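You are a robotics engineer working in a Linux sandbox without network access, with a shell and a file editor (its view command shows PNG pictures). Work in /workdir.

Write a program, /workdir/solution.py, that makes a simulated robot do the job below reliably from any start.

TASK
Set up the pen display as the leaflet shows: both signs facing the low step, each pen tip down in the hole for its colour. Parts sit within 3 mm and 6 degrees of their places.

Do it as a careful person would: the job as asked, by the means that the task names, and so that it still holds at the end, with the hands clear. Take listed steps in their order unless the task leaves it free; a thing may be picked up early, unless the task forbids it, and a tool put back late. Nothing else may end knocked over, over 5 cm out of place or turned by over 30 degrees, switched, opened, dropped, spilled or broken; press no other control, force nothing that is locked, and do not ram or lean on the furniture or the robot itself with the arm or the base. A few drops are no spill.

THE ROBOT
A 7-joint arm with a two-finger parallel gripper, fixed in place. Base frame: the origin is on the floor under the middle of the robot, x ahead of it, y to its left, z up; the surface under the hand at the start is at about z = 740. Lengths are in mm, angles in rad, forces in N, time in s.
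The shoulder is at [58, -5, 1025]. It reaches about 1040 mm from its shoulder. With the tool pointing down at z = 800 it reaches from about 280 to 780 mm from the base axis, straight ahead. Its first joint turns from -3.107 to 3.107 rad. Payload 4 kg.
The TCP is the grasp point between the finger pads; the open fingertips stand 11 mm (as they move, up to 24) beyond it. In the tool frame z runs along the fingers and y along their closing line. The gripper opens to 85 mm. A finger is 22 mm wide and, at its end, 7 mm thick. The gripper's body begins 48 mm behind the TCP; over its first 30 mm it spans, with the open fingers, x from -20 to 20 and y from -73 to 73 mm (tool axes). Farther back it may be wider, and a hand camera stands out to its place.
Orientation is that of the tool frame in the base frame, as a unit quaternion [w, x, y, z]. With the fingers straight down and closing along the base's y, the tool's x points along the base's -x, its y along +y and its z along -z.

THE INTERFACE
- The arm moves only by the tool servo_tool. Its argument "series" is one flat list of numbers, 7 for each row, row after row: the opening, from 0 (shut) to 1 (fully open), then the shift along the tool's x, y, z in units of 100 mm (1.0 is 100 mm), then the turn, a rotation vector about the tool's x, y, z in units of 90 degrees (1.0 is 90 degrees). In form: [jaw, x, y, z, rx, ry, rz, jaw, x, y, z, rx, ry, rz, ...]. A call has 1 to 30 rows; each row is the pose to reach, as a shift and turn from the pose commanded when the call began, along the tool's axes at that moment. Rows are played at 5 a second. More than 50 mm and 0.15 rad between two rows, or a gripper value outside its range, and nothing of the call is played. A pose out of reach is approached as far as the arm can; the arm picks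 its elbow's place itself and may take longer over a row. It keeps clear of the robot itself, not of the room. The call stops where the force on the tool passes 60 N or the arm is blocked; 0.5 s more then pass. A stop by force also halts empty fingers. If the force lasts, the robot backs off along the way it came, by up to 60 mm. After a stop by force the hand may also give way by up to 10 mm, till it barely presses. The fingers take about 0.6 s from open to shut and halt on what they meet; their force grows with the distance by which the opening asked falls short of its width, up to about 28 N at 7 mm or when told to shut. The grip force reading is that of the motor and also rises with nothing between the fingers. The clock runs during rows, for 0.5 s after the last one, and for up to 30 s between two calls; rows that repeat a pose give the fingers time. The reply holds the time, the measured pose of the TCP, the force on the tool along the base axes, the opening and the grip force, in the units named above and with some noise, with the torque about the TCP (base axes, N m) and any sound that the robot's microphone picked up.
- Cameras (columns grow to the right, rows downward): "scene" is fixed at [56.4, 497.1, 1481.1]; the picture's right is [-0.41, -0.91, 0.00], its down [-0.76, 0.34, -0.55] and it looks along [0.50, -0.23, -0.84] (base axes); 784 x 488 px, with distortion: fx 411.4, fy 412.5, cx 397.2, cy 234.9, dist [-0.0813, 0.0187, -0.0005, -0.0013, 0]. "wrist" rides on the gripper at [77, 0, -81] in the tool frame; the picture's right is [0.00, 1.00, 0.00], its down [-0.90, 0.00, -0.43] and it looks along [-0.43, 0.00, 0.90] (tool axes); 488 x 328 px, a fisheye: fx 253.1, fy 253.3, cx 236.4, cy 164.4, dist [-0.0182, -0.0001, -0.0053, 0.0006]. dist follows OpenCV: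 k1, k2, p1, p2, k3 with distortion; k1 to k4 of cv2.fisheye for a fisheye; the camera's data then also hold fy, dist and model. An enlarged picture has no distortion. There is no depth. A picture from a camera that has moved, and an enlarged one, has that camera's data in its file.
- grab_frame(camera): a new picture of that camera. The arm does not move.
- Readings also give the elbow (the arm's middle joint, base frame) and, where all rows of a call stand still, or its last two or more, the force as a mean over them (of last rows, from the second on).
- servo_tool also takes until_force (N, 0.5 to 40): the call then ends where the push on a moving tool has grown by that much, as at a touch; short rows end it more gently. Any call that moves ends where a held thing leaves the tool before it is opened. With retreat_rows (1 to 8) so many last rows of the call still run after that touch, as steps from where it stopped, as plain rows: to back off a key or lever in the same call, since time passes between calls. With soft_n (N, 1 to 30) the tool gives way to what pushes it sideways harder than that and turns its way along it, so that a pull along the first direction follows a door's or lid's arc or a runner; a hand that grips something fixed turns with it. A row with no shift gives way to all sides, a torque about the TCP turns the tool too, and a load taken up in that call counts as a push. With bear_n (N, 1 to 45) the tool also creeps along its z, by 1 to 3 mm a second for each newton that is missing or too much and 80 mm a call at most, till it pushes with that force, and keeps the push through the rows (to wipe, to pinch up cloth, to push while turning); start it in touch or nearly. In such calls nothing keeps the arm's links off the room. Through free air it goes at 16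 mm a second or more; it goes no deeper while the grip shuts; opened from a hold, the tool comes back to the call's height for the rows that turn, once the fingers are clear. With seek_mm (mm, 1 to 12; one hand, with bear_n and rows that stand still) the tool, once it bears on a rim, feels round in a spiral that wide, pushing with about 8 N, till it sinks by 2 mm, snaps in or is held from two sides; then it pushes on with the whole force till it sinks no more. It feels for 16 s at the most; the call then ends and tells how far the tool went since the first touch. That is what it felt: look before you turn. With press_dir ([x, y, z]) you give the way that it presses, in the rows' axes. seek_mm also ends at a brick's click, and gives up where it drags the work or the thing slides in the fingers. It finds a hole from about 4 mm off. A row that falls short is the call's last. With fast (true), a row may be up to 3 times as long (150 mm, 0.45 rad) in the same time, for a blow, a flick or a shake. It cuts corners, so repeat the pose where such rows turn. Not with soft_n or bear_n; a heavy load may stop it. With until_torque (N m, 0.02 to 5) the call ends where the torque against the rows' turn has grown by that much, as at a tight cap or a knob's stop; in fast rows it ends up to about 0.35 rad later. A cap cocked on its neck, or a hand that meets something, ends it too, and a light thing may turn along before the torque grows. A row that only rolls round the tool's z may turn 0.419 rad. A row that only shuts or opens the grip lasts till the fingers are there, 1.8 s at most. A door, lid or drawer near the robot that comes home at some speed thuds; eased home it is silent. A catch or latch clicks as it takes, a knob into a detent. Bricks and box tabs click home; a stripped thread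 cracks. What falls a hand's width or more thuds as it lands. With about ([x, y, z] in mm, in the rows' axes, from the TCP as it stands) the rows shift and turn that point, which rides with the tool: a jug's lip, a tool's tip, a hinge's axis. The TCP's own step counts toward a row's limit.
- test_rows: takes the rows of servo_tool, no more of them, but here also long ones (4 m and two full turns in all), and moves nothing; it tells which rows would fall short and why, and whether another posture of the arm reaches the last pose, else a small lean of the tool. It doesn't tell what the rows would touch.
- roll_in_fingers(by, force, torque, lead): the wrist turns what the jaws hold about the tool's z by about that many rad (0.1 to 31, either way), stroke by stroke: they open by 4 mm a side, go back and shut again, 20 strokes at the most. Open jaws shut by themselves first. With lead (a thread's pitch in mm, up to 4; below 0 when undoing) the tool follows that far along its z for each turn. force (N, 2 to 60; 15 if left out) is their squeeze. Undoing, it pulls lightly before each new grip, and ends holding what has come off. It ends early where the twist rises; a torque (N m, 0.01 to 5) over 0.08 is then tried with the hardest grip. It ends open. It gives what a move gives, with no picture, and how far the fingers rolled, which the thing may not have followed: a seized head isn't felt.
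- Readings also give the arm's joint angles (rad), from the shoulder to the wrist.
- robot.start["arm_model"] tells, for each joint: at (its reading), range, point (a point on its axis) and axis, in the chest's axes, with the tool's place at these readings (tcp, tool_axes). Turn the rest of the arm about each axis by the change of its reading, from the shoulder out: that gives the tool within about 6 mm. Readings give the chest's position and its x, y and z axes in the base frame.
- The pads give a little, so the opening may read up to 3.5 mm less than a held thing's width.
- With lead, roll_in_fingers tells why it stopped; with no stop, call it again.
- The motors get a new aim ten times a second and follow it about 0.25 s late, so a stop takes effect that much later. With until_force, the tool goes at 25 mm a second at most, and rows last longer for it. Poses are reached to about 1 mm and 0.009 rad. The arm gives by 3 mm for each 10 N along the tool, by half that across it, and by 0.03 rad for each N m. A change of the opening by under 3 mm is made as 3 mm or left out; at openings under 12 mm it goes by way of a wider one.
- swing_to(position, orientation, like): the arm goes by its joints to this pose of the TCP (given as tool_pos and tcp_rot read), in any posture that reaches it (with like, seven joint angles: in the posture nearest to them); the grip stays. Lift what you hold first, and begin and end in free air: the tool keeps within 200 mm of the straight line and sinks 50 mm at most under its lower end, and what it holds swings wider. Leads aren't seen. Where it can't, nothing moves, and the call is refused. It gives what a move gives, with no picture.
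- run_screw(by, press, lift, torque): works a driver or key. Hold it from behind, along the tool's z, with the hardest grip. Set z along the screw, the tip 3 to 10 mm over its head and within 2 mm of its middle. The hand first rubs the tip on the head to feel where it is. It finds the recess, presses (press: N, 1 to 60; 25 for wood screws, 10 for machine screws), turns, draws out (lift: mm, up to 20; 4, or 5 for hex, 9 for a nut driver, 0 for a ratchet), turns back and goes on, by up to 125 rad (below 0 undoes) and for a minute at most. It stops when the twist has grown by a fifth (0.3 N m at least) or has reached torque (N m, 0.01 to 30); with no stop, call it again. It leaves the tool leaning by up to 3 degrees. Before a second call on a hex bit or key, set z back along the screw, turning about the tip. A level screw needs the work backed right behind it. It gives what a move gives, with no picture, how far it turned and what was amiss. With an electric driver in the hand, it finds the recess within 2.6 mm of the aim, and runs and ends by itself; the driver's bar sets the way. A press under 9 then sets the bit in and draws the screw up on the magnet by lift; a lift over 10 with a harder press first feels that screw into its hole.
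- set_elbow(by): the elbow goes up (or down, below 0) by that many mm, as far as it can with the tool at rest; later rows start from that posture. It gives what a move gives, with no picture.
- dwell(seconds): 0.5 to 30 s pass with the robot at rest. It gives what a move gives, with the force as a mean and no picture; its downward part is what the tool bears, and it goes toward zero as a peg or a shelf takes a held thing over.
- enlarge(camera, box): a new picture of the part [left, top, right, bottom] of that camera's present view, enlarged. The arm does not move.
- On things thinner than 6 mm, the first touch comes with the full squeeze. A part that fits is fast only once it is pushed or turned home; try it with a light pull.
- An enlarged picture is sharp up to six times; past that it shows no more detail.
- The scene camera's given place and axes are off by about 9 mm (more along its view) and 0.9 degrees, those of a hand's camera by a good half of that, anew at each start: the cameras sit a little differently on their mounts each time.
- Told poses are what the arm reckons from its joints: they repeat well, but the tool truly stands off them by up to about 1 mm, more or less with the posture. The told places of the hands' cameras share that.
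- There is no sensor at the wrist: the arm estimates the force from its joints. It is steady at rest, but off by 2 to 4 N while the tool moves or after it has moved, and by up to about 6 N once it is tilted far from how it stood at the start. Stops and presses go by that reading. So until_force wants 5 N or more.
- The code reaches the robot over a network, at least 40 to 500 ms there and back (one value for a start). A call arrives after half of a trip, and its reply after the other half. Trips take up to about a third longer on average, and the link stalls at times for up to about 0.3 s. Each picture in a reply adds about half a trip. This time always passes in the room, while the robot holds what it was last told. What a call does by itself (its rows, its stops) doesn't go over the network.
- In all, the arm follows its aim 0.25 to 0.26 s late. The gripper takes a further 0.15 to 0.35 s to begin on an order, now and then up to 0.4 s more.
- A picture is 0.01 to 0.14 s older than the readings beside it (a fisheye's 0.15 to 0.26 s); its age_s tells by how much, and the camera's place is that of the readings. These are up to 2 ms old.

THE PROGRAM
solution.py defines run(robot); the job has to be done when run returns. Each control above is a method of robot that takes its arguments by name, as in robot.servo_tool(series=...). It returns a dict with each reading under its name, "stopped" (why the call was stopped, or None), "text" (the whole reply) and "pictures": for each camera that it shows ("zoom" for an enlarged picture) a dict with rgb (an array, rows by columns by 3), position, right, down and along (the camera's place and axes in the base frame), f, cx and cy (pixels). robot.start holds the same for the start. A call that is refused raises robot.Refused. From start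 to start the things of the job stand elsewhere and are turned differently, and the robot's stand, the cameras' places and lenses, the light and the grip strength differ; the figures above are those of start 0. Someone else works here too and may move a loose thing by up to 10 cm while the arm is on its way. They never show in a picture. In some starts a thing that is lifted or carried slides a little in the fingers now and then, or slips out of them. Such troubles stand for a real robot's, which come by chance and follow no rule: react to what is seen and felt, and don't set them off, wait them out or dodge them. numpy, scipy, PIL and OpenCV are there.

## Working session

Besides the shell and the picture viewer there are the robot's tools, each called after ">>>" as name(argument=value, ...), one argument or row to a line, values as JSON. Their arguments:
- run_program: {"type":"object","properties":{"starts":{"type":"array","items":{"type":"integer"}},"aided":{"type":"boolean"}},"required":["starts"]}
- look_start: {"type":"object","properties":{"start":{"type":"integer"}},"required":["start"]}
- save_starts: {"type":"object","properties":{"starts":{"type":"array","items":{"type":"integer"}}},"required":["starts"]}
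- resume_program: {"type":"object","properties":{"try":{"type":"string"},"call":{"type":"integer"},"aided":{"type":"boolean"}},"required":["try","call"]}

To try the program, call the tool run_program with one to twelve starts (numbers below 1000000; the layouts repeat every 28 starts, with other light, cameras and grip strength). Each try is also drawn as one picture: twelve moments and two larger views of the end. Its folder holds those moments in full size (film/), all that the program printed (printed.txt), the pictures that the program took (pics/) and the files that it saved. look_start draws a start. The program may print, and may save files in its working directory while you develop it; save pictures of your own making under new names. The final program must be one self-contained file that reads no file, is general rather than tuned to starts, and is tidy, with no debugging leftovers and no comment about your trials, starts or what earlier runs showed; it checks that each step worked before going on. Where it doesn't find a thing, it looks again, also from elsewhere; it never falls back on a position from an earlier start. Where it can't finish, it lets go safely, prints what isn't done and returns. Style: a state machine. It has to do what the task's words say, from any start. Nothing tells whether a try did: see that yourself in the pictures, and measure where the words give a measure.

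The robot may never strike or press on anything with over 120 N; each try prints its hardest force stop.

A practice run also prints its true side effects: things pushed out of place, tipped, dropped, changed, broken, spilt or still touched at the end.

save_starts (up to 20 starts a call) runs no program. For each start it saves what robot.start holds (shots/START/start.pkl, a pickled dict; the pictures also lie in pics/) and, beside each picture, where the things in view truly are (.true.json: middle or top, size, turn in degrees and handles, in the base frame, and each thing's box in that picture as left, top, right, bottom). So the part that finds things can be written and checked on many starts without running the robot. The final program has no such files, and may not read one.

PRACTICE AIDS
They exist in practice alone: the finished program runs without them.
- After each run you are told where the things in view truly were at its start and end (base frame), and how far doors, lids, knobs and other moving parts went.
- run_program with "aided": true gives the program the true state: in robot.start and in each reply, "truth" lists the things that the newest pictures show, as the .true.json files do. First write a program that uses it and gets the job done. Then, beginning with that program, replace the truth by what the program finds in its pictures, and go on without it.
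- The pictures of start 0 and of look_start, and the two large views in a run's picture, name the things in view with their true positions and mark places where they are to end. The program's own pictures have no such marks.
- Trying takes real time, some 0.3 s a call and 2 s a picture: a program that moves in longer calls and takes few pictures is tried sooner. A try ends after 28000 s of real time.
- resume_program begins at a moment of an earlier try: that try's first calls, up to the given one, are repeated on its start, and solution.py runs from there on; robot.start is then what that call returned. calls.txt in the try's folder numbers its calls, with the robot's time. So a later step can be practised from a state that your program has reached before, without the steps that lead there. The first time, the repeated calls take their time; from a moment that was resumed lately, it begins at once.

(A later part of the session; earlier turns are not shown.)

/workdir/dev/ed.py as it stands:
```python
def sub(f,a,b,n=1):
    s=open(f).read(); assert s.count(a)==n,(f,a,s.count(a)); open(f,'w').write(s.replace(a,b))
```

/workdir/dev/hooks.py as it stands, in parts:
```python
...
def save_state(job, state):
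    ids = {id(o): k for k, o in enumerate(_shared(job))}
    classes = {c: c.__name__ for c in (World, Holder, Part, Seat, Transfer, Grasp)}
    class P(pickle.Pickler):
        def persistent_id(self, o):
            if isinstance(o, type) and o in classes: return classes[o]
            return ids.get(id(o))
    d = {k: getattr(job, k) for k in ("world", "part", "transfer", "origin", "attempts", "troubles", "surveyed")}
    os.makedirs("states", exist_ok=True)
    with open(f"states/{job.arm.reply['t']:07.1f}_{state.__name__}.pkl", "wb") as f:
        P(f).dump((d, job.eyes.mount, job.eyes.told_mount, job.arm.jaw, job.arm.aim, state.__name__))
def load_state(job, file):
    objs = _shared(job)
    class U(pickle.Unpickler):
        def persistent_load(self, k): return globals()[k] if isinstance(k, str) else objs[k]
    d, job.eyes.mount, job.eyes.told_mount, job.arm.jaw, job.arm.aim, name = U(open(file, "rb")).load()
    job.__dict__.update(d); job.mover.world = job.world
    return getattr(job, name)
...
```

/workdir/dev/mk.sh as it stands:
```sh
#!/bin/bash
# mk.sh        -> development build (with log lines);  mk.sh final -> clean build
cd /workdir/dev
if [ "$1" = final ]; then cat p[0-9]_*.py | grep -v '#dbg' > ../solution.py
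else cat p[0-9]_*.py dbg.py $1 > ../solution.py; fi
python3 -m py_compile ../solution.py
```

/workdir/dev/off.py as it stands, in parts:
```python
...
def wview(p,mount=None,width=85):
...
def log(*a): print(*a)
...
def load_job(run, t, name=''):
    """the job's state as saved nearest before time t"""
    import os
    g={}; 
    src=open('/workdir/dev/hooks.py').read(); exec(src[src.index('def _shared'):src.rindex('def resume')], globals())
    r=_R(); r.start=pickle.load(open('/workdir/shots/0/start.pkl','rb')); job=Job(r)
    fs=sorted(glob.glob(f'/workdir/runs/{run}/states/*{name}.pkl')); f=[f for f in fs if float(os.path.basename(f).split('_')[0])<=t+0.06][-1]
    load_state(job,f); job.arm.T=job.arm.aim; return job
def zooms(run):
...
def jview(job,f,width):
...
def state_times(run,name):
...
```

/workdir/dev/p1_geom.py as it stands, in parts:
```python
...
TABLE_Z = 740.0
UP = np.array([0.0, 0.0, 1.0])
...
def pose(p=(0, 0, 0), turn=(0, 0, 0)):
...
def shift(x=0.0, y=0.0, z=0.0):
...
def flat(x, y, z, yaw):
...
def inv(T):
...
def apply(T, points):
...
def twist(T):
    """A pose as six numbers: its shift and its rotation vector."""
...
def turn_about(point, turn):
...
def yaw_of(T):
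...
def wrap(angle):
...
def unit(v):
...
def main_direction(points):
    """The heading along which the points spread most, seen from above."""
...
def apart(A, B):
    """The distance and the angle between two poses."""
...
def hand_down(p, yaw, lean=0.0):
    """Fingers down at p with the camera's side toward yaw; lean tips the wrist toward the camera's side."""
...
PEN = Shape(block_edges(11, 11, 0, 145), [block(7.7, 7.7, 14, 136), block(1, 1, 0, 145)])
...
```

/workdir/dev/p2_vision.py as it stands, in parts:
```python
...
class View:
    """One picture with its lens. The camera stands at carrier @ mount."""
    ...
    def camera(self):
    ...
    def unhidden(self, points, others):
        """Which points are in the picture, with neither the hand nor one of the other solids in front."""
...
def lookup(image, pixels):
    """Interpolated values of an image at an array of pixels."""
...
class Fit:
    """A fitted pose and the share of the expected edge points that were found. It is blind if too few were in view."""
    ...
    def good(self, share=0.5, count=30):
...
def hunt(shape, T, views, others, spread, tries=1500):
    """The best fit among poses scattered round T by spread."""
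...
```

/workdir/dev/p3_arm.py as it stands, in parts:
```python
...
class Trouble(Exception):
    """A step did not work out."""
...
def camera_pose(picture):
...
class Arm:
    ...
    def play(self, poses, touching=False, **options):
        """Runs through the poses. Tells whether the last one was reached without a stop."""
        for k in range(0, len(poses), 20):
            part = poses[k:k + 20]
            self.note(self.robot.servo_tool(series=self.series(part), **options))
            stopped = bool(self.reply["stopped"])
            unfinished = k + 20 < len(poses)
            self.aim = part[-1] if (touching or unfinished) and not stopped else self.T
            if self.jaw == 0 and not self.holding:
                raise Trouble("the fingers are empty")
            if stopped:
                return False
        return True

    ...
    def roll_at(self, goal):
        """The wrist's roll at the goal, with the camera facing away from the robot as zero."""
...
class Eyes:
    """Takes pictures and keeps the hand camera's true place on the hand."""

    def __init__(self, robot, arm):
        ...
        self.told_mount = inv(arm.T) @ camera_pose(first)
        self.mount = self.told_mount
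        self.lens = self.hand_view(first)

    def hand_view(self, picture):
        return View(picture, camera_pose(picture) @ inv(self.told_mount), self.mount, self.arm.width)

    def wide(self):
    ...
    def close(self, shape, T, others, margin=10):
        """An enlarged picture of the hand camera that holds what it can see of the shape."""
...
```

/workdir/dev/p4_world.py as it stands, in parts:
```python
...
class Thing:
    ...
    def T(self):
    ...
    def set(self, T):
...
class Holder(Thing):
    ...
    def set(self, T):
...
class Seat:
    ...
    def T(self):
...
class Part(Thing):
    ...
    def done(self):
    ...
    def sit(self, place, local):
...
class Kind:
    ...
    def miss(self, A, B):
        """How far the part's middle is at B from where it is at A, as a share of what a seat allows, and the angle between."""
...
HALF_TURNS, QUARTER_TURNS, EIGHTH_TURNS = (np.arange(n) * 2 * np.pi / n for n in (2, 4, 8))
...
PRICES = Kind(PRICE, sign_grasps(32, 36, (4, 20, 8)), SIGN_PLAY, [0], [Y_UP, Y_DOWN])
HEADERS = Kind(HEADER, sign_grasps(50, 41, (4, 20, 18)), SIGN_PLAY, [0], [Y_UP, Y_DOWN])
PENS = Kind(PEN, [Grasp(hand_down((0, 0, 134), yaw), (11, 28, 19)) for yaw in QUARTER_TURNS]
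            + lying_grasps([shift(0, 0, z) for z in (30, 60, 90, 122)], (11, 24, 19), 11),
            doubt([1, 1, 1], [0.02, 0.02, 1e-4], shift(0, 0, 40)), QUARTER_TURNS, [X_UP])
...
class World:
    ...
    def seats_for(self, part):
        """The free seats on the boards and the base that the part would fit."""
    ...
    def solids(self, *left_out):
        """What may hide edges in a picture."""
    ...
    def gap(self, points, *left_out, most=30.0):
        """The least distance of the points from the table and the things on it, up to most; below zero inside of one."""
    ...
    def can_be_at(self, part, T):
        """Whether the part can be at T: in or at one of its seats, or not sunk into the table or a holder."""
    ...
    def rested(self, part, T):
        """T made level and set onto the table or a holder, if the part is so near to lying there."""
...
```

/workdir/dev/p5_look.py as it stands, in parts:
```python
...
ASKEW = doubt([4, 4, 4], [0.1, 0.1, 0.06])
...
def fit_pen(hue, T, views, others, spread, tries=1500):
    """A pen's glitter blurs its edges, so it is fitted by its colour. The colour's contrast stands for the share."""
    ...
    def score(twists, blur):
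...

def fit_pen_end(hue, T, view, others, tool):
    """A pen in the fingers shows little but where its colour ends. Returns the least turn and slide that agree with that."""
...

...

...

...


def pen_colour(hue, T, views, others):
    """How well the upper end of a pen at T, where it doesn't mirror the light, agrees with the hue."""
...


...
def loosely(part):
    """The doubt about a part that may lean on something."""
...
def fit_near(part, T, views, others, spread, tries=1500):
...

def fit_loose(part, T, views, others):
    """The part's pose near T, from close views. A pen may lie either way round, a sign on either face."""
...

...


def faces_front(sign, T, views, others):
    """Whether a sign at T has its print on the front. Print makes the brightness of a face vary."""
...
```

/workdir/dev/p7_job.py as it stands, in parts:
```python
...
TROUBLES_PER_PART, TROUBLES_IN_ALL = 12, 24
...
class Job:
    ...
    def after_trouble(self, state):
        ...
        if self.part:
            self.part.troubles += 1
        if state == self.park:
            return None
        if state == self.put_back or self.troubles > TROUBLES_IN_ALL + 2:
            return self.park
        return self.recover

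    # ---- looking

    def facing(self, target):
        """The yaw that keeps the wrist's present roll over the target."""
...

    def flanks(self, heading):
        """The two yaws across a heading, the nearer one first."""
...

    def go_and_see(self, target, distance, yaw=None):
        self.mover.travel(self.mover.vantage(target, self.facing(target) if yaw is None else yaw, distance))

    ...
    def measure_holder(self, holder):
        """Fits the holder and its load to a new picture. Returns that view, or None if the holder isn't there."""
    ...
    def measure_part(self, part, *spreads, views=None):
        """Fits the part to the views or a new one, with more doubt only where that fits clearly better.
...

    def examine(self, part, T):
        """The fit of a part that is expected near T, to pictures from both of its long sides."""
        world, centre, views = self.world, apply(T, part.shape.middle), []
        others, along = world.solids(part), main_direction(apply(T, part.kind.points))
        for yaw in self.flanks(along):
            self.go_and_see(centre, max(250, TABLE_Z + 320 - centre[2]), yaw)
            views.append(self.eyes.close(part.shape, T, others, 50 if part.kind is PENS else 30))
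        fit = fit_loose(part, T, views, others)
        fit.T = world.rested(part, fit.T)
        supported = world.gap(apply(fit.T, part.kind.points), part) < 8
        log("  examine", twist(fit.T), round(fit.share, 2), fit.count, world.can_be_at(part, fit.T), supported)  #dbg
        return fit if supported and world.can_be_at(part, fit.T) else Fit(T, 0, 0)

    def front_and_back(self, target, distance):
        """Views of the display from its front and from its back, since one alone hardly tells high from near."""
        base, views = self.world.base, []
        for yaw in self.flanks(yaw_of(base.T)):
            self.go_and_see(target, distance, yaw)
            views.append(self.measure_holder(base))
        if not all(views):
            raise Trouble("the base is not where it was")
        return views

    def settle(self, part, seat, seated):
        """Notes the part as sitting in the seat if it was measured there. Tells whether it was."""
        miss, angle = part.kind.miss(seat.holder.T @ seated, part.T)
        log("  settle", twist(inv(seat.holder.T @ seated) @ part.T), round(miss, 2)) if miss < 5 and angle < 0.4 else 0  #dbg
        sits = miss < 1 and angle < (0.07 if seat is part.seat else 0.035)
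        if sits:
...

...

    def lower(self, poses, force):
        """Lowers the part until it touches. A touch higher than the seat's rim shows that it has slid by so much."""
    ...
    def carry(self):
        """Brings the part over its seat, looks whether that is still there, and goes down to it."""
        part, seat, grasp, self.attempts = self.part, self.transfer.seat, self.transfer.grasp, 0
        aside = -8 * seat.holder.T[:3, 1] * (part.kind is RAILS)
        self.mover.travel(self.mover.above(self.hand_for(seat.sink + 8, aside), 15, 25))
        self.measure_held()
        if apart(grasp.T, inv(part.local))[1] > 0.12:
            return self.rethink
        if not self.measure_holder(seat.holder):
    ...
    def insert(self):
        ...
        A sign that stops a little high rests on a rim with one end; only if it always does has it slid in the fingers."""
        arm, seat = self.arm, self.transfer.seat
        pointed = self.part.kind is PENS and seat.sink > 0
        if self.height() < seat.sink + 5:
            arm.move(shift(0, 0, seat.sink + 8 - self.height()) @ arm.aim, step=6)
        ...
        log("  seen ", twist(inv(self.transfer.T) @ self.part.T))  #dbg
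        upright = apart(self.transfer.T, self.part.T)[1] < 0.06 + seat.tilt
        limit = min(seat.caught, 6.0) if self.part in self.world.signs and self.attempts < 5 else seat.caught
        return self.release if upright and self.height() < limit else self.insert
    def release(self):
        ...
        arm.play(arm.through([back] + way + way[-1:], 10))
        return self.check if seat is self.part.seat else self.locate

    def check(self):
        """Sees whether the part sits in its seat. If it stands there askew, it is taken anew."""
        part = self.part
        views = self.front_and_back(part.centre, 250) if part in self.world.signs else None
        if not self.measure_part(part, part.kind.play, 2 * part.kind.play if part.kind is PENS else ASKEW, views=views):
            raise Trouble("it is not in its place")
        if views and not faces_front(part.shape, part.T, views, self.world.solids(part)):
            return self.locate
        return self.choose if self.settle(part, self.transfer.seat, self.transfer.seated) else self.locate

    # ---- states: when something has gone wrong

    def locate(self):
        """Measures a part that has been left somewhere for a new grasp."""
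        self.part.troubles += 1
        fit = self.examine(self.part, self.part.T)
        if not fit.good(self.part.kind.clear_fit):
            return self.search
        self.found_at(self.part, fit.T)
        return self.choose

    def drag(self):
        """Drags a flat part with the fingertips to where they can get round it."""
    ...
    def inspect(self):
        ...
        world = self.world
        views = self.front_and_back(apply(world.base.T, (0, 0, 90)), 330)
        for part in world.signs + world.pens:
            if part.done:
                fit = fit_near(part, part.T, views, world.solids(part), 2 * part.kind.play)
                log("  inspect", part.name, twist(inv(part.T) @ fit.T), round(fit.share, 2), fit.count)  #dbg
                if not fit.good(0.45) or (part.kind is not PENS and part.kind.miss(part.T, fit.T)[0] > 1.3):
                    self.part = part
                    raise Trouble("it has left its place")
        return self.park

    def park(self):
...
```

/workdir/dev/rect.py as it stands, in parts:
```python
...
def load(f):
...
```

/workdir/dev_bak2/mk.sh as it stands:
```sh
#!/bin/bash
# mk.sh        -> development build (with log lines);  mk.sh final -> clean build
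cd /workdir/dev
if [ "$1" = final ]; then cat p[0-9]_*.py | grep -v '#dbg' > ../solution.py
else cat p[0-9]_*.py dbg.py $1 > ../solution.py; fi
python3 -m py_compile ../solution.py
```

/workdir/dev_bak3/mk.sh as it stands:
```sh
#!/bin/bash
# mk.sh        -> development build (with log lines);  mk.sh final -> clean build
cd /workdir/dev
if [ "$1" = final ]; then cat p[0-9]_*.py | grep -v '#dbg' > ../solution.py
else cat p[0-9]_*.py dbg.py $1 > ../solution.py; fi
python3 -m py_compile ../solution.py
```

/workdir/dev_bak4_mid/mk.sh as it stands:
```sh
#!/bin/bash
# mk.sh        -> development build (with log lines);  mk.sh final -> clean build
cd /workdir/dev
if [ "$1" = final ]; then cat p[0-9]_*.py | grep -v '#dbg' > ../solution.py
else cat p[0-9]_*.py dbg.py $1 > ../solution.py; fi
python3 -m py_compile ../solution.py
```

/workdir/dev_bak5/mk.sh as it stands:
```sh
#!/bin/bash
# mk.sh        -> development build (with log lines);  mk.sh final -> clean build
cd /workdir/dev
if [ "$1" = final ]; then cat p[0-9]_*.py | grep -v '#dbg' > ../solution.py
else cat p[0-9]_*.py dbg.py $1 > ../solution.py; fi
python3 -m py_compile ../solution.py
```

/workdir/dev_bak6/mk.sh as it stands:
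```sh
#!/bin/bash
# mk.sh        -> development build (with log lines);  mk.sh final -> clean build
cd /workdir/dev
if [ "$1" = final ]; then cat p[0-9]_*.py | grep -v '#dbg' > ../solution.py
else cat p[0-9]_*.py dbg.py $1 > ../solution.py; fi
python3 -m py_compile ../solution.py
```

View /workdir/dev/a.png

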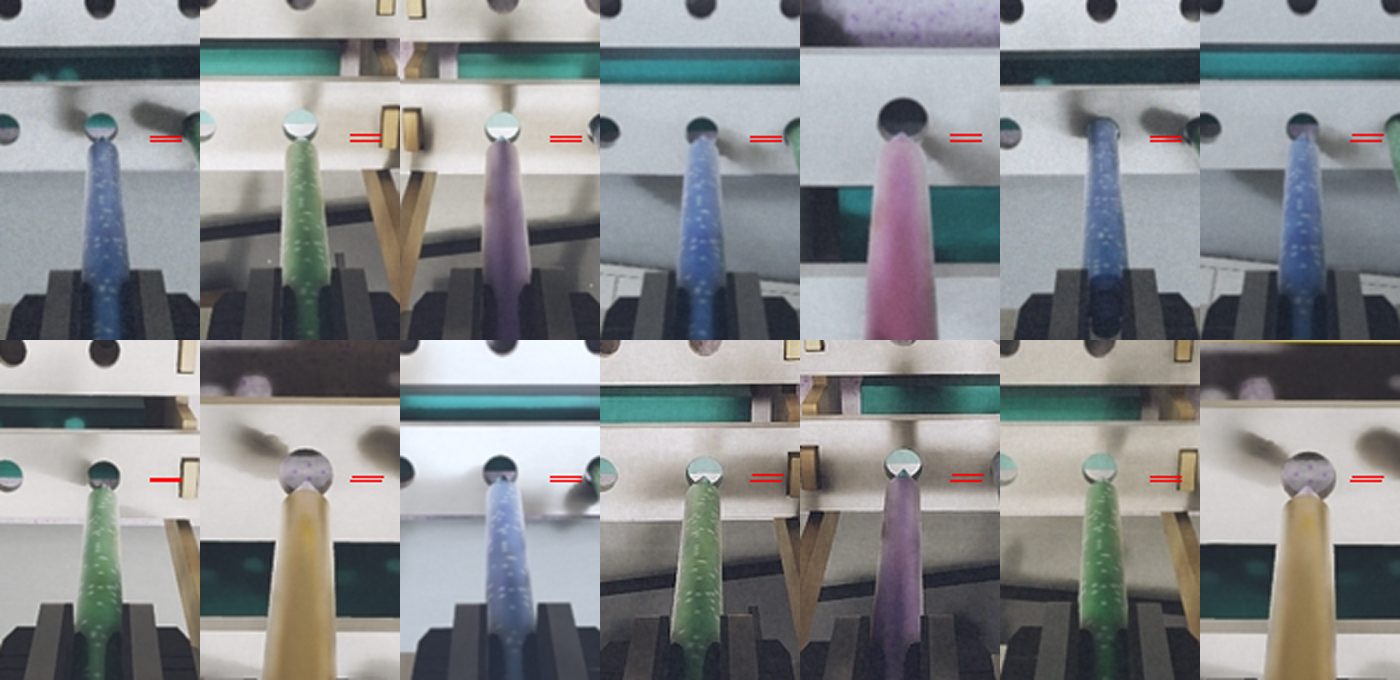

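```bash
cd /workdir/dev && python3 - <<'E'
s=open('p5_look.py').read(); a=s.index('def fit_pen_end'); b=s.index('def pen_colour(')
s=s[:a]+'''def fit_pen_end(T, view, others, tool):
    """A pen in the fingers shows little but where its colour ends. Returns the least turn and slide that agree with that."""
    end = 20 * UP + 5.5 * unit(apply(inv(T), view.camera[:3, 3]) * (1, 1, 0))

    def moved(turn, slide):
        return T @ tool @ pose(turn=(0, 0.08 * turn, 0)) @ inv(tool) @ shift(0, 0, -2 * slide)

    def pixels(steps):
        return view.pixels(np.array([apply(moved(*step), end) for step in steps]))

    here, turned, slid = pixels([(0, 0), (0.1, 0), (0, 0.1)])
    steps = np.linspace(-5, 5, 251)[:, None] * unit(np.array([turned - here, slid - here]) @ (slid - here))
    tints = unit(lookup(view.soft, pixels(steps)) + 10) - np.median(unit(view.soft + 10), (0, 1))
    own = np.median(tints[:40], 0)
    agreement = (tints @ own - PEN_K * np.linalg.norm(np.cross(tints, own), axis=1)) / (own @ own)
    last = np.argmax(np.cumsum(np.clip(agreement, -0.3, 0.7) - PEN_TINT))
    clear = view.unhidden(np.array([apply(moved(*steps[k]), end) for k in (0, last, 125)]), others).all()
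    log("  pen end", steps[last], clear, own)  #dbg
    return moved(*steps[last]) if clear and 40 < last < 245 else T


'''+s[b:]
open('p5_look.py','w').write(s)
E
cat > t.py <<'E'
from off import *
import off
data=pickle.load(open('/tmp/held_pens.pkl','rb')); off.log=lambda *a:None
out=[]; opts=[(0.5,0.2),(0.5,0.3),(1,0.1),(1,0.2),(1,0.3)]
for run,t,c,f,mount,down in data:
    v=wview(f,mount,11.2); tool=hand_down((0,0,134),0); T=v.carrier@inv(tool); row=[]
    for off.PEN_K,off.PEN_TINT in opts:
        F=fit_pen_end(T,v,[],tool); row.append(np.nan if F is T else (inv(v.carrier)@F)[0,3])
    out.append((run,t,c,down,*row))
A=np.array([o[3:] for o in out]); ok=A[:,0]<9
print(np.nanpercentile(A[ok,1:],[0,5,50,95,100],axis=0).T.round(1), np.isnan(A[ok,1:]).sum(0))
for o in out:
    if o[3]>9 or np.nanmax(np.abs(o[4:]+(0,)))>4.5: print(o[0],o[1],o[2],np.array(o[3:]).round(1))
E
python3 t.py
```

```text
[[-3.8 -2.6  0.9 27.3 42.2]
 [-4.3 -3.   0.   2.9 10.3]
 [-3.8 -2.1  0.9 10.6 49.9]
 [-4.3 -2.6  0.4  2.6  9.8]
 [-4.3 -3.  -0.   1.7  9.4]] [0 0 3 0 0]
016_start26 446 blue [ 1.8 10.7  1.3  3.   1.3  0.4]
022_start17 530 blue [ 2.1 12.4  2.1  3.   2.6  2.1]
022_start19 566 purple [ 1.5  5.6 -0.4  5.6 -0.4 -0.9]
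022_start20 396 green [ 1.6 39.8  0.   0.4  0.   0. ]
022_start20 545 gold [ 1.5 -1.3 -1.3 49.9 -1.3 -1.7]
022_start22 740 blue [2.1 9.4 0.9 6.  1.3 0.4]
022_start22 783 purple [1.8 2.6 1.3 5.6 2.6 1.3]
022_start23 567 green [ 2.2 39.8 -0.4 38.1 -0.4 -0.4]
025_start17 528 blue [27.3 10.7 10.7 11.1 10.7 10.3]
025_start17 565 purple [ 1.2  5.1 -0.4  5.1 -0.4 -0.9]
025_start22 488 blue [ 2.1 11.1  1.7 10.7  2.1  1.7]
025_start45 565 blue [ 2.1  7.7  7.3 33.1  0.4 -1.3]
025_start47 483 blue [ 2.2 38.1 10.3 10.3  9.8  9.4]
025_start48 456 green [ 2.5 38.5 -0.   0.4  0.4 -0. ]
025_start48 498 blue [ 1.8 42.2  2.1  7.3  3.   2.1]
025_start51 461 green [ 1.5 37.3 -0.4 35.6  0.  -0.4]
026_start105 931 red [9.8 6.  5.6 6.4 6.  5.6]
026_start22 504 blue [2.6 9.4 0.4 9.  1.3 0.4]
026_start22 547 purple [2.1 3.  1.3 6.  3.  1.3]
026_start22 732 pink [8.2 5.1 4.3 5.6 4.7 4.3]
026_start23 547 green [ 2.3  1.7  1.3 40.2  1.3  1.3]
026_start45 530 blue [ 2.1  7.3  6.4  0.9 -0.9 -2.1]
029_start101 546 green [29.3 28.5 28.1 28.5 28.1 27.7]
029_start101 583 blue [2.  9.4 9.  5.6 1.7 0.4]
029_start101 696 purple [24.9 39.8 39.3 40.2 39.8 39.3]
029_start101 784 red [64.9  7.3  6.8  7.7  7.3  6.8]
029_start101 970 pink [59.   2.6  2.1  3.   2.1  2.1]
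029_start105 438 green [ 2.5 12.   0.9  0.9  0.4  0.4]
029_start105 606 blue [ 64.5  -9.8 -10.2  -9.8  -9.8 -10.2]
029_start105 919 red [64.5 -6.  -6.4 -5.6 -6.  -6.4]
```

```bash
cd /workdir/dev && cat > t.py <<'E'
from off import *
data=pickle.load(open('/tmp/held_pens.pkl','rb')); done=set()
for run,t,c,f,mount,down in data:
    if run[4:] in done or c not in('green','blue'): continue
    done.add(run[4:])
    v=wview(f,mount,11.2); T=v.carrier@inv(hand_down((0,0,134),0))
    rail=np.median(lookup(v.soft,v.pixels(apply(T,[(x,y,-8) for x in (-10,10) for y in (-22,-18,18,22)]))),0)
    w=wview(f'/workdir/runs/{run}/pics/000_wrist.png'); px=w.soft[w.valid>0]; px=px[px.sum(1)>np.median(px.sum(1))]
    white=np.median(unit(px),0)
    print(run[4:], (unit(rail)*1.732).round(2), (white*1.732).round(2), (unit(rail)/white).round(2))
E
python3 t.py
```

```text
start26 [1.09 0.98 0.92] [1.09 0.98 0.92] [1. 1. 1.]
start17 [0.98 1.   1.02] [0.97 1.   1.03] [1.01 1.   0.99]
start19 [0.98 1.   1.01] [0.97 1.   1.03] [1.01 1.   0.99]
start20 [1.01 1.   0.99] [1.01 1.   0.99] [1. 1. 1.]
start22 [0.97 1.   1.03] [0.96 1.   1.04] [1.01 1.   0.99]
start23 [1.   1.01 1.  ] [0.99 1.01 1.01] [1.01 1.   0.98]
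start25 [0.99 1.   1.01] [0.98 1.   1.03] [1.01 1.   0.98]
start45 [1.01 1.   0.99] [1.01 1.   1.  ] [1.01 1.   0.99]
start47 [0.97 1.   1.03] [0.99 1.   1.01] [0.98 1.   1.02]
start48 [1.03 1.   0.97] [1.01 0.99 0.99] [1.02 1.01 0.98]
start51 [1.04 1.01 0.95] [1.03 1.01 0.96] [1.01 1.   0.99]
start105 [1.02 1.   0.98] [1. 1. 1.] [1.02 1.   0.98]
start101 [1.02 0.99 0.98] [1.01 1.   0.99] [1.01 1.   0.99]
```

```bash
cd /workdir/dev && cat > t.py <<'E'
from off import *
import off, re
off.log=lambda *a:None
plain=best_twists
def adaptive(score, spread, tries, caution=0.0):
    rng, free = np.random.default_rng(0), spread.shape[1]
    cloud = rng.normal(size=(tries, free)) * rng.uniform(0.05, 1.3, (tries, 1))
    for blur, scatter in ((3.0, 0.2), (3.0,0.1), (2.0, 0.07), (2.0,0.04), (1.4, 0.025), (1.4,0.01), (1.4, 0.0)):
        merit = score(cloud @ spread.T, blur)
        leaders = cloud[np.argsort(caution * abs(merit.max()) * np.linalg.norm(cloud, axis=1) - merit)[:40]]
        a,b,c = leaders[rng.integers(0,(( 15,),(40,),(40,)),(3,300))]
        cloud = np.vstack([leaders, np.repeat(leaders, 8, 0) + rng.normal(size=(320, free)) * scatter, a+(b-c)])
    return leaders @ spread.T
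run='029_start101'; Z=zooms(run)
for t0,ts,guess in ((485,(500,508),None),(633,None,None),(738,None,None),(869,None,None),(1058,None,None)):
    job=load_job(run,t0+0.5); part=job.part
    t1=[t for t in state_times(run,'choose') if t>t0][0]
    fs=[f for t,f in Z if t0<t<=t1+0.01][-2:]; views=[jview(job,f,20) for f in fs]
    after=load_job(run,t1,'choose'); others=job.world.solids(part)
    seat=min(job.world.rests[PENS],key=lambda s:np.linalg.norm(apply(s.T,PEN.middle)-after.part.centre))
    T0=after.part.T if after.part.name==part.name else None
    if T0 is None: continue
    for name,f in (('plain',plain),('adaptive',adaptive)):
        off.best_twists=f; t=time.time()
        a=fit_loose(part,T0,views,others); b=fit_pen(part.hue,seat.T,views,others,2*PENS.play)
        sh=lambda F:(round(F.share,2),(inv(seat.T)@F.T)[:3,3].round(1).tolist(),(inv(seat.T)@F.T)[:2,2].round(2).tolist())
        print(part.name,name,sh(a),'| seat',sh(b),round(time.time()-t,1))
E
python3 t.py
```

```text
Traceback (most recent call last):
  File "/workdir/dev/t.py", line 20, in <module>
    seat=min(job.world.rests[PENS],key=lambda s:np.linalg.norm(apply(s.T,PEN.middle)-after.part.centre))
  File "/workdir/dev/t.py", line 20, in <lambda>
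    seat=min(job.world.rests[PENS],key=lambda s:np.linalg.norm(apply(s.T,PEN.middle)-after.part.centre))
                                                                                     ^^^^^^^^^^^^^^^^^
  File "core", line 702, in centre
  File "core", line 42, in apply
    W.base.set(P(T['resin base'],764))
    
TypeError: 'NoneType' object is not subscriptable
```

```bash
cd /workdir/dev && sed -i "s/if t>t0\]\[0\]/if t>t0+3][0]/" t.py && python3 t.py
```

```text
green pen plain (0.95, [2.7, -12.6, 164.9], [0.13, 0.18]) | seat (0.75, [5.7, -3.3, -0.3], [0.02, -0.01]) 1.6
green pen adaptive (0.96, [1.7, -13.9, 172.0], [0.13, 0.18]) | seat (0.88, [23.1, 14.0, 5.1], [-0.12, -0.15]) 1.8
purple pen plain (1.01, [-40.3, -26.5, 14.3], [0.26, 0.16]) | seat (0.88, [-2.9, 1.2, 2.5], [-0.04, -0.07]) 2.4
purple pen adaptive (1.03, [-34.0, -23.6, 35.6], [0.26, 0.16]) | seat (0.97, [-25.4, -17.9, 10.7], [0.14, 0.08]) 2.8
red pen plain (0.75, [-12.4, -11.3, 178.7], [0.15, 0.09]) | seat (0.63, [4.9, 0.2, -0.4], [-0.04, -0.04]) 1.0
red pen adaptive (0.75, [-15.0, -12.4, 193.4], [0.15, 0.08]) | seat (0.69, [10.1, -1.5, 6.4], [-0.09, -0.03]) 1.2
gold pen plain (0.78, [-4.3, -11.6, 24.6], [0.07, 0.17]) | seat (0.85, [-0.9, -1.6, 1.0], [0.01, 0.05]) 1.8
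gold pen adaptive (0.79, [15.0, 17.0, 193.2], [-0.2, -0.15]) | seat (0.88, [-5.0, -7.3, 3.6], [0.04, 0.1]) 2.5
pink pen plain (0.9, [-12.8, -2.5, 173.4], [0.25, -0.09]) | seat (0.79, [-0.4, -1.6, 1.3], [0.01, -0.04]) 0.7
pink pen adaptive (0.92, [24.0, -16.0, 29.9], [-0.25, 0.09]) | seat (0.83, [14.3, -9.7, 7.1], [-0.12, 0.02]) 1.1
```

```bash
cd /workdir/dev && python3 - <<'E'
from ed import sub
sub('p5_look.py','PEN_K * np.linalg','np.linalg')
sub('p5_look.py','- PEN_TINT))','- 0.3))')
sub('p5_look.py','''def pen_colour(''','''def pen_stands(hue, T, views, others):
    """Whether views from different sides all show a pen in a seat at T. To one alone, a pen that leans may look the same."""
    fits = [fit_pen(hue, T, [view], others, 2 * PENS.play) for view in views]
    log("  stands", [(round(fit.share, 2), fit.count, fit.blind) for fit in fits])  #dbg
    return sum(fit.good(0.6, 20) for fit in fits) >= 2 and all(fit.good(0.55, 20) or fit.blind for fit in fits)


def pen_colour(''')
s=open('p5_look.py').read(); a=s.index('def fit_loose'); b=s.index('def faces_front')
s=s[:a]+'''def loose_fits(part, T, views, others):
    """Fits of the part near T, to close views. A pen may lie either way round, a sign on either face."""
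    def closing_in(T, scales):
        for scale in scales:
            fit = fit_near(part, T, views, others, scale * loosely(part), int(1500 + 4500 * scale))
            T = fit.T
        return fit

    fit = closing_in(T, (1.5, 1, 0.3) if part.kind is PENS else (1, 0.3))
    if part.kind is PENS:
        return [closing_in(fit.T @ turn_about((0, 0, 82.5), (flip, 0, 0)), (0.3, 0.1)) for flip in HALF_TURNS]
    if part.kind in (PRICES, HEADERS) and not faces_front(part.shape, fit.T, views, others):
        fit.T = fit.T @ flat(0, 0, 0, np.pi)
    return [fit]


'''+s[b:]
open('p5_look.py','w').write(s)

s=open('p7_job.py').read(); a=s.index('    def examine('); b=s.index('    def settle(')
s=s[:a]+'''    def examine(self, part, T):
        """The fit of a part that is expected near T, to pictures from several sides."""
        world, centre, pen, views = self.world, apply(T, part.shape.middle), part.kind is PENS, []
        others = world.solids(part)
        for yaw in self.yaws_round(centre, main_direction(apply(T, part.kind.points)), 3 if pen else 2):
            self.go_and_see(centre, max(250, TABLE_Z + 320 - centre[2]), yaw)
            views.append(self.eyes.close(part.shape, T, others, 50 if pen else 30))
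        for seat in world.seats_for(part) if pen else ():
            if np.linalg.norm(seat.T[:2, 3] - centre[:2]) < 60 and pen_stands(part.hue, seat.T, views, others):
                return Fit(seat.T, 1.0, 300)
        fits = loose_fits(part, T, views, others)
        for fit in fits:
            fit.T = world.rested(part, fit.T)
            log("  examine", twist(fit.T), round(fit.share, 2), fit.count, world.can_be_at(part, fit.T), round(world.gap(apply(fit.T, part.kind.points), part), 1))  #dbg
        fits = [fit for fit in fits if world.can_be_at(part, fit.T) and world.gap(apply(fit.T, part.kind.points), part) < 8]
        return max(fits, key=lambda fit: fit.share, default=Fit(T, 0, 0))

    def display_views(self, target, distance, count):
        """Views of the display from its front and back, and a third one from a side."""
        base, views = self.world.base, []
        for yaw in self.yaws_round(target, yaw_of(base.T), count):
            self.go_and_see(target, distance, yaw)
            views.append(self.measure_holder(base))
        if not all(views):
            raise Trouble("the base is not where it was")
        return views

'''+s[b:]
a=s.index('    def flanks('); b=s.index('    def go_and_see(')
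s=s[:a]+'''    def yaws_round(self, target, heading, count):
        """Two yaws across a heading and, as a third, one along it, in the order in which the wrist comes to them."""
        bearing = np.arctan2(target[1], target[0])
        rolls = wrap(heading + QUARTER_TURNS - bearing)
        chosen = [rolls[1], rolls[3], min(rolls[::2], key=abs)][:count]
        return bearing + np.array(sorted(chosen, reverse=bool(self.arm.roll_at(self.arm.T) > 0)))

'''+s[b:]
a=s.index('    def check('); b=s.index('    # ---- states: when something')
s=s[:a]+'''    def check(self):
        """Sees whether the part sits in its seat, a sign with its print to the front. If not, it is taken anew."""
        part, others = self.part, self.world.solids(self.part)
        views = self.display_views(part.centre, 250, 2) if part in self.world.signs else None
        if not self.measure_part(part, part.kind.play, ASKEW, views=views):
            raise Trouble("it is not in its place")
        if views and not faces_front(part.shape, part.T, views, others):
            return self.locate
        return self.choose if self.settle(part, self.transfer.seat, self.transfer.seated) else self.locate

    def check_pen(self):
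        """Sees from two sides whether the pen stands in its hole."""
        arm, pen, others = self.arm, self.part, self.world.solids(self.part)
        views = [self.eyes.close(PEN, pen.T, others, 18)]
        self.go_and_see(pen.centre, 250, yaw_of(arm.T) - np.copysign(np.pi / 2, arm.roll_at(arm.T)))
        views.append(self.eyes.close(PEN, pen.T, others, 18))
        if not pen_stands(pen.hue, pen.T, views, others):
            return self.locate
        pen.sit(pen.seat, pen.local)
        return self.choose

'''+s[b:]
open('p7_job.py','w').write(s)
sub('p7_job.py','''        return self.check if seat is self.part.seat else self.locate
''','''        if seat is not self.part.seat:
            return self.locate
        return self.check_pen if self.part.kind is PENS else self.check
''')
sub('p7_job.py','''        views = self.front_and_back(apply(world.base.T, (0, 0, 90)), 330)
        for part in world.signs + world.pens:
            if part.done:
                fit = fit_near(part, part.T, views, world.solids(part), 2 * part.kind.play)
                log("  inspect", part.name, twist(inv(part.T) @ fit.T), round(fit.share, 2), fit.count)  #dbg
                if not fit.good(0.45) or (part.kind is not PENS and part.kind.miss(part.T, fit.T)[0] > 1.3):
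                    self.part = part
                    raise Trouble("it has left its place")
        return self.park
''','''        views = self.display_views(apply(world.base.T, (0, 0, 90)), 330, 3)
        for part in [part for part in world.signs + world.pens if part.done]:
            if part.kind is PENS:
                stays = pen_stands(part.hue, part.T, views, world.solids(part))
            else:
                fit = hunt(part.shape, part.T, views, world.solids(part), 2 * part.kind.play)
                log("  inspect", part.name, twist(inv(part.T) @ fit.T), round(fit.share, 2), fit.count)  #dbg
                stays = fit.good(0.45) and part.kind.miss(part.T, fit.T)[0] < 1.3
            if not stays:
                self.part = part
                raise Trouble("it has left its place")
        return self.park
''')
sub('p7_job.py','''        arm, seat = self.arm, self.transfer.seat
        pointed = self.part.kind is PENS and seat.sink > 0
''','''        arm, part, seat = self.arm, self.part, self.transfer.seat
        pointed = part.kind is PENS and seat.sink > 0
''')
sub('p7_job.py','''            self.part.troubles += 1
            return self.put_back
        if not self.measure_holder(seat.holder):
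            return self.follow_holder
''','''            part.troubles += 1
            return self.put_back
        view = self.measure_holder(seat.holder)
        if not view:
            return self.follow_holder
        if pointed and (self.attempts or part.troubles):
            part.set(fit_pen_end(part.T, view, self.world.solids(part), inv(part.local)))
            if self.has_swung():
                return self.rethink
''')
sub('p7_job.py','''        upright = apart(self.transfer.T, self.part.T)[1] < 0.06 + seat.tilt
        limit = min(seat.caught, 6.0) if self.part in self.world.signs''','''        upright = apart(self.transfer.T, part.T)[1] < 0.06 + seat.tilt
        limit = min(seat.caught, 6.0) if part in self.world.signs''')
sub('p7_job.py','''        if apart(grasp.T, inv(part.local))[1] > 0.12:
''','''        if self.has_swung():
''')
sub('p7_job.py','''        part, seat, grasp, self.attempts = self.part, self.transfer.seat, self.transfer.grasp, 0
''','''        part, seat, self.attempts = self.part, self.transfer.seat, 0
''')
sub('p7_job.py','''    def lower(self, poses, force):''','''    def has_swung(self):
        return apart(self.transfer.grasp.T, inv(self.part.local))[1] > 0.12

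    def lower(self, poses, force):''')
sub('p7_job.py','''        if state == self.put_back or self.troubles > TROUBLES_IN_ALL + 2:''','''        if (state == self.put_back and self.arm.holding) or self.troubles > TROUBLES_IN_ALL + 2:''')
sub('p3_arm.py','''                raise Trouble("the fingers are empty")''','''                self.jaw = 0.2
                raise Trouble("the fingers are empty")''')
# white balance
sub('p3_arm.py','''        self.mount = self.told_mount
''','''        self.mount = self.told_mount
        colours = np.reshape(first["rgb"], (-1, 3)).astype(float)
        self.white = np.sqrt(3) * np.median(unit(colours[colours.sum(1) >= np.median(colours.sum(1))]), 0)
''')
sub('p3_arm.py','''        return View(picture, camera_pose(picture) @ inv(self.told_mount), self.mount, self.arm.width)
''','''        balanced = dict(picture, rgb=picture["rgb"] / self.white)
        return View(balanced, camera_pose(picture) @ inv(self.told_mount), self.mount, self.arm.width)
''')
sub('p3_arm.py','''"""Takes pictures and keeps the hand camera's true place on the hand."""''','''"""Takes pictures, without their colour cast, and keeps the hand camera's true place on the hand."""''')
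sub('hooks.py','job.eyes.told_mount, job.arm.jaw, job.arm.aim, state.__name__))','job.eyes.told_mount, job.arm.jaw, job.arm.aim, (state.__name__, job.eyes.white)))')
sub('hooks.py','''    job.__dict__.update(d);''','''    name, job.eyes.white = name if isinstance(name, tuple) else (name, np.ones(3))
    job.__dict__.update(d);''')
E
cat > t.py <<'E'
from off import *
for i in range(28):
    c=pickle.load(open(f'/workdir/shots/{i}/start.pkl','rb'))['pictures']['wrist']['rgb'].reshape(-1,3).astype(float)
    print((np.sqrt(3)*np.median(unit(c[c.sum(1)>=np.median(c.sum(1))]),0)).round(2),end=' ')
E
python3 t.py; grep -n "fit_loose\|front_and_back\|flanks" *.py
```

```text
[0.98 0.99 1.03] [1.   1.   1.01] [1.01 1.   0.99] [1.   1.   1.01] [0.97 1.   1.03] [0.97 1.01 1.03] [0.96 1.   1.03] [1.   0.99 1.01] [1.03 1.   0.98] [0.97 1.01 1.02] [0.98 0.99 1.03] [0.96 1.   1.04] [1. 1. 1.] [0.98 1.   1.02] [0.97 1.   1.03] [0.94 1.   1.06] [0.98 0.99 1.03] [0.97 1.   1.03] [1.02 1.   0.99] [0.97 1.   1.03] [1.01 1.   0.99] [1.02 1.01 0.97] [0.96 1.   1.04] [0.99 1.01 1.01] [1.   1.   1.01] [0.98 1.   1.03] [1.09 0.99 0.92] [1. 1. 1.] pen_test.py:33:        f=fit_loose(p,T,[wview(x,mount,22) for x in z],W.solids(p))
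```

```bash
cd /workdir/dev && cat > faults.txt <<'E'
{101: {"green pen": (0,.3), "purple pen": (0,.45), "gold pen": (0,.25)},
 102: {"left side": (0,.3), "right side": (0,.4), "until": 1},
 103: {"price sign": (0,.3), "header sign": (0,.35), "until": 5},
 104: {"riser": (0,.4), "low rail": (0,.35), "high rail": (0,.5), "until": 4},
 105: {"blue pen": (0,.6), "red pen": (0,.35), "pink pen": (0,.8)},
 106: {"green pen": (0,.55), "blue pen": (0,.65), "gold pen": (0,.5)},
 107: {"price sign": (0,.5), "header sign": (0,.55), "until": 5},
 108: {"left side": (0,.55), "right side": (0,.65), "until": 1},
 109: {"price sign": (0,.42), "header sign": (0,.45), "until": 5},
 110: {"left side": (0,.45), "right side": (0,.8), "until": 1},
}
E
./mk.sh
```

```text
(no output)
```

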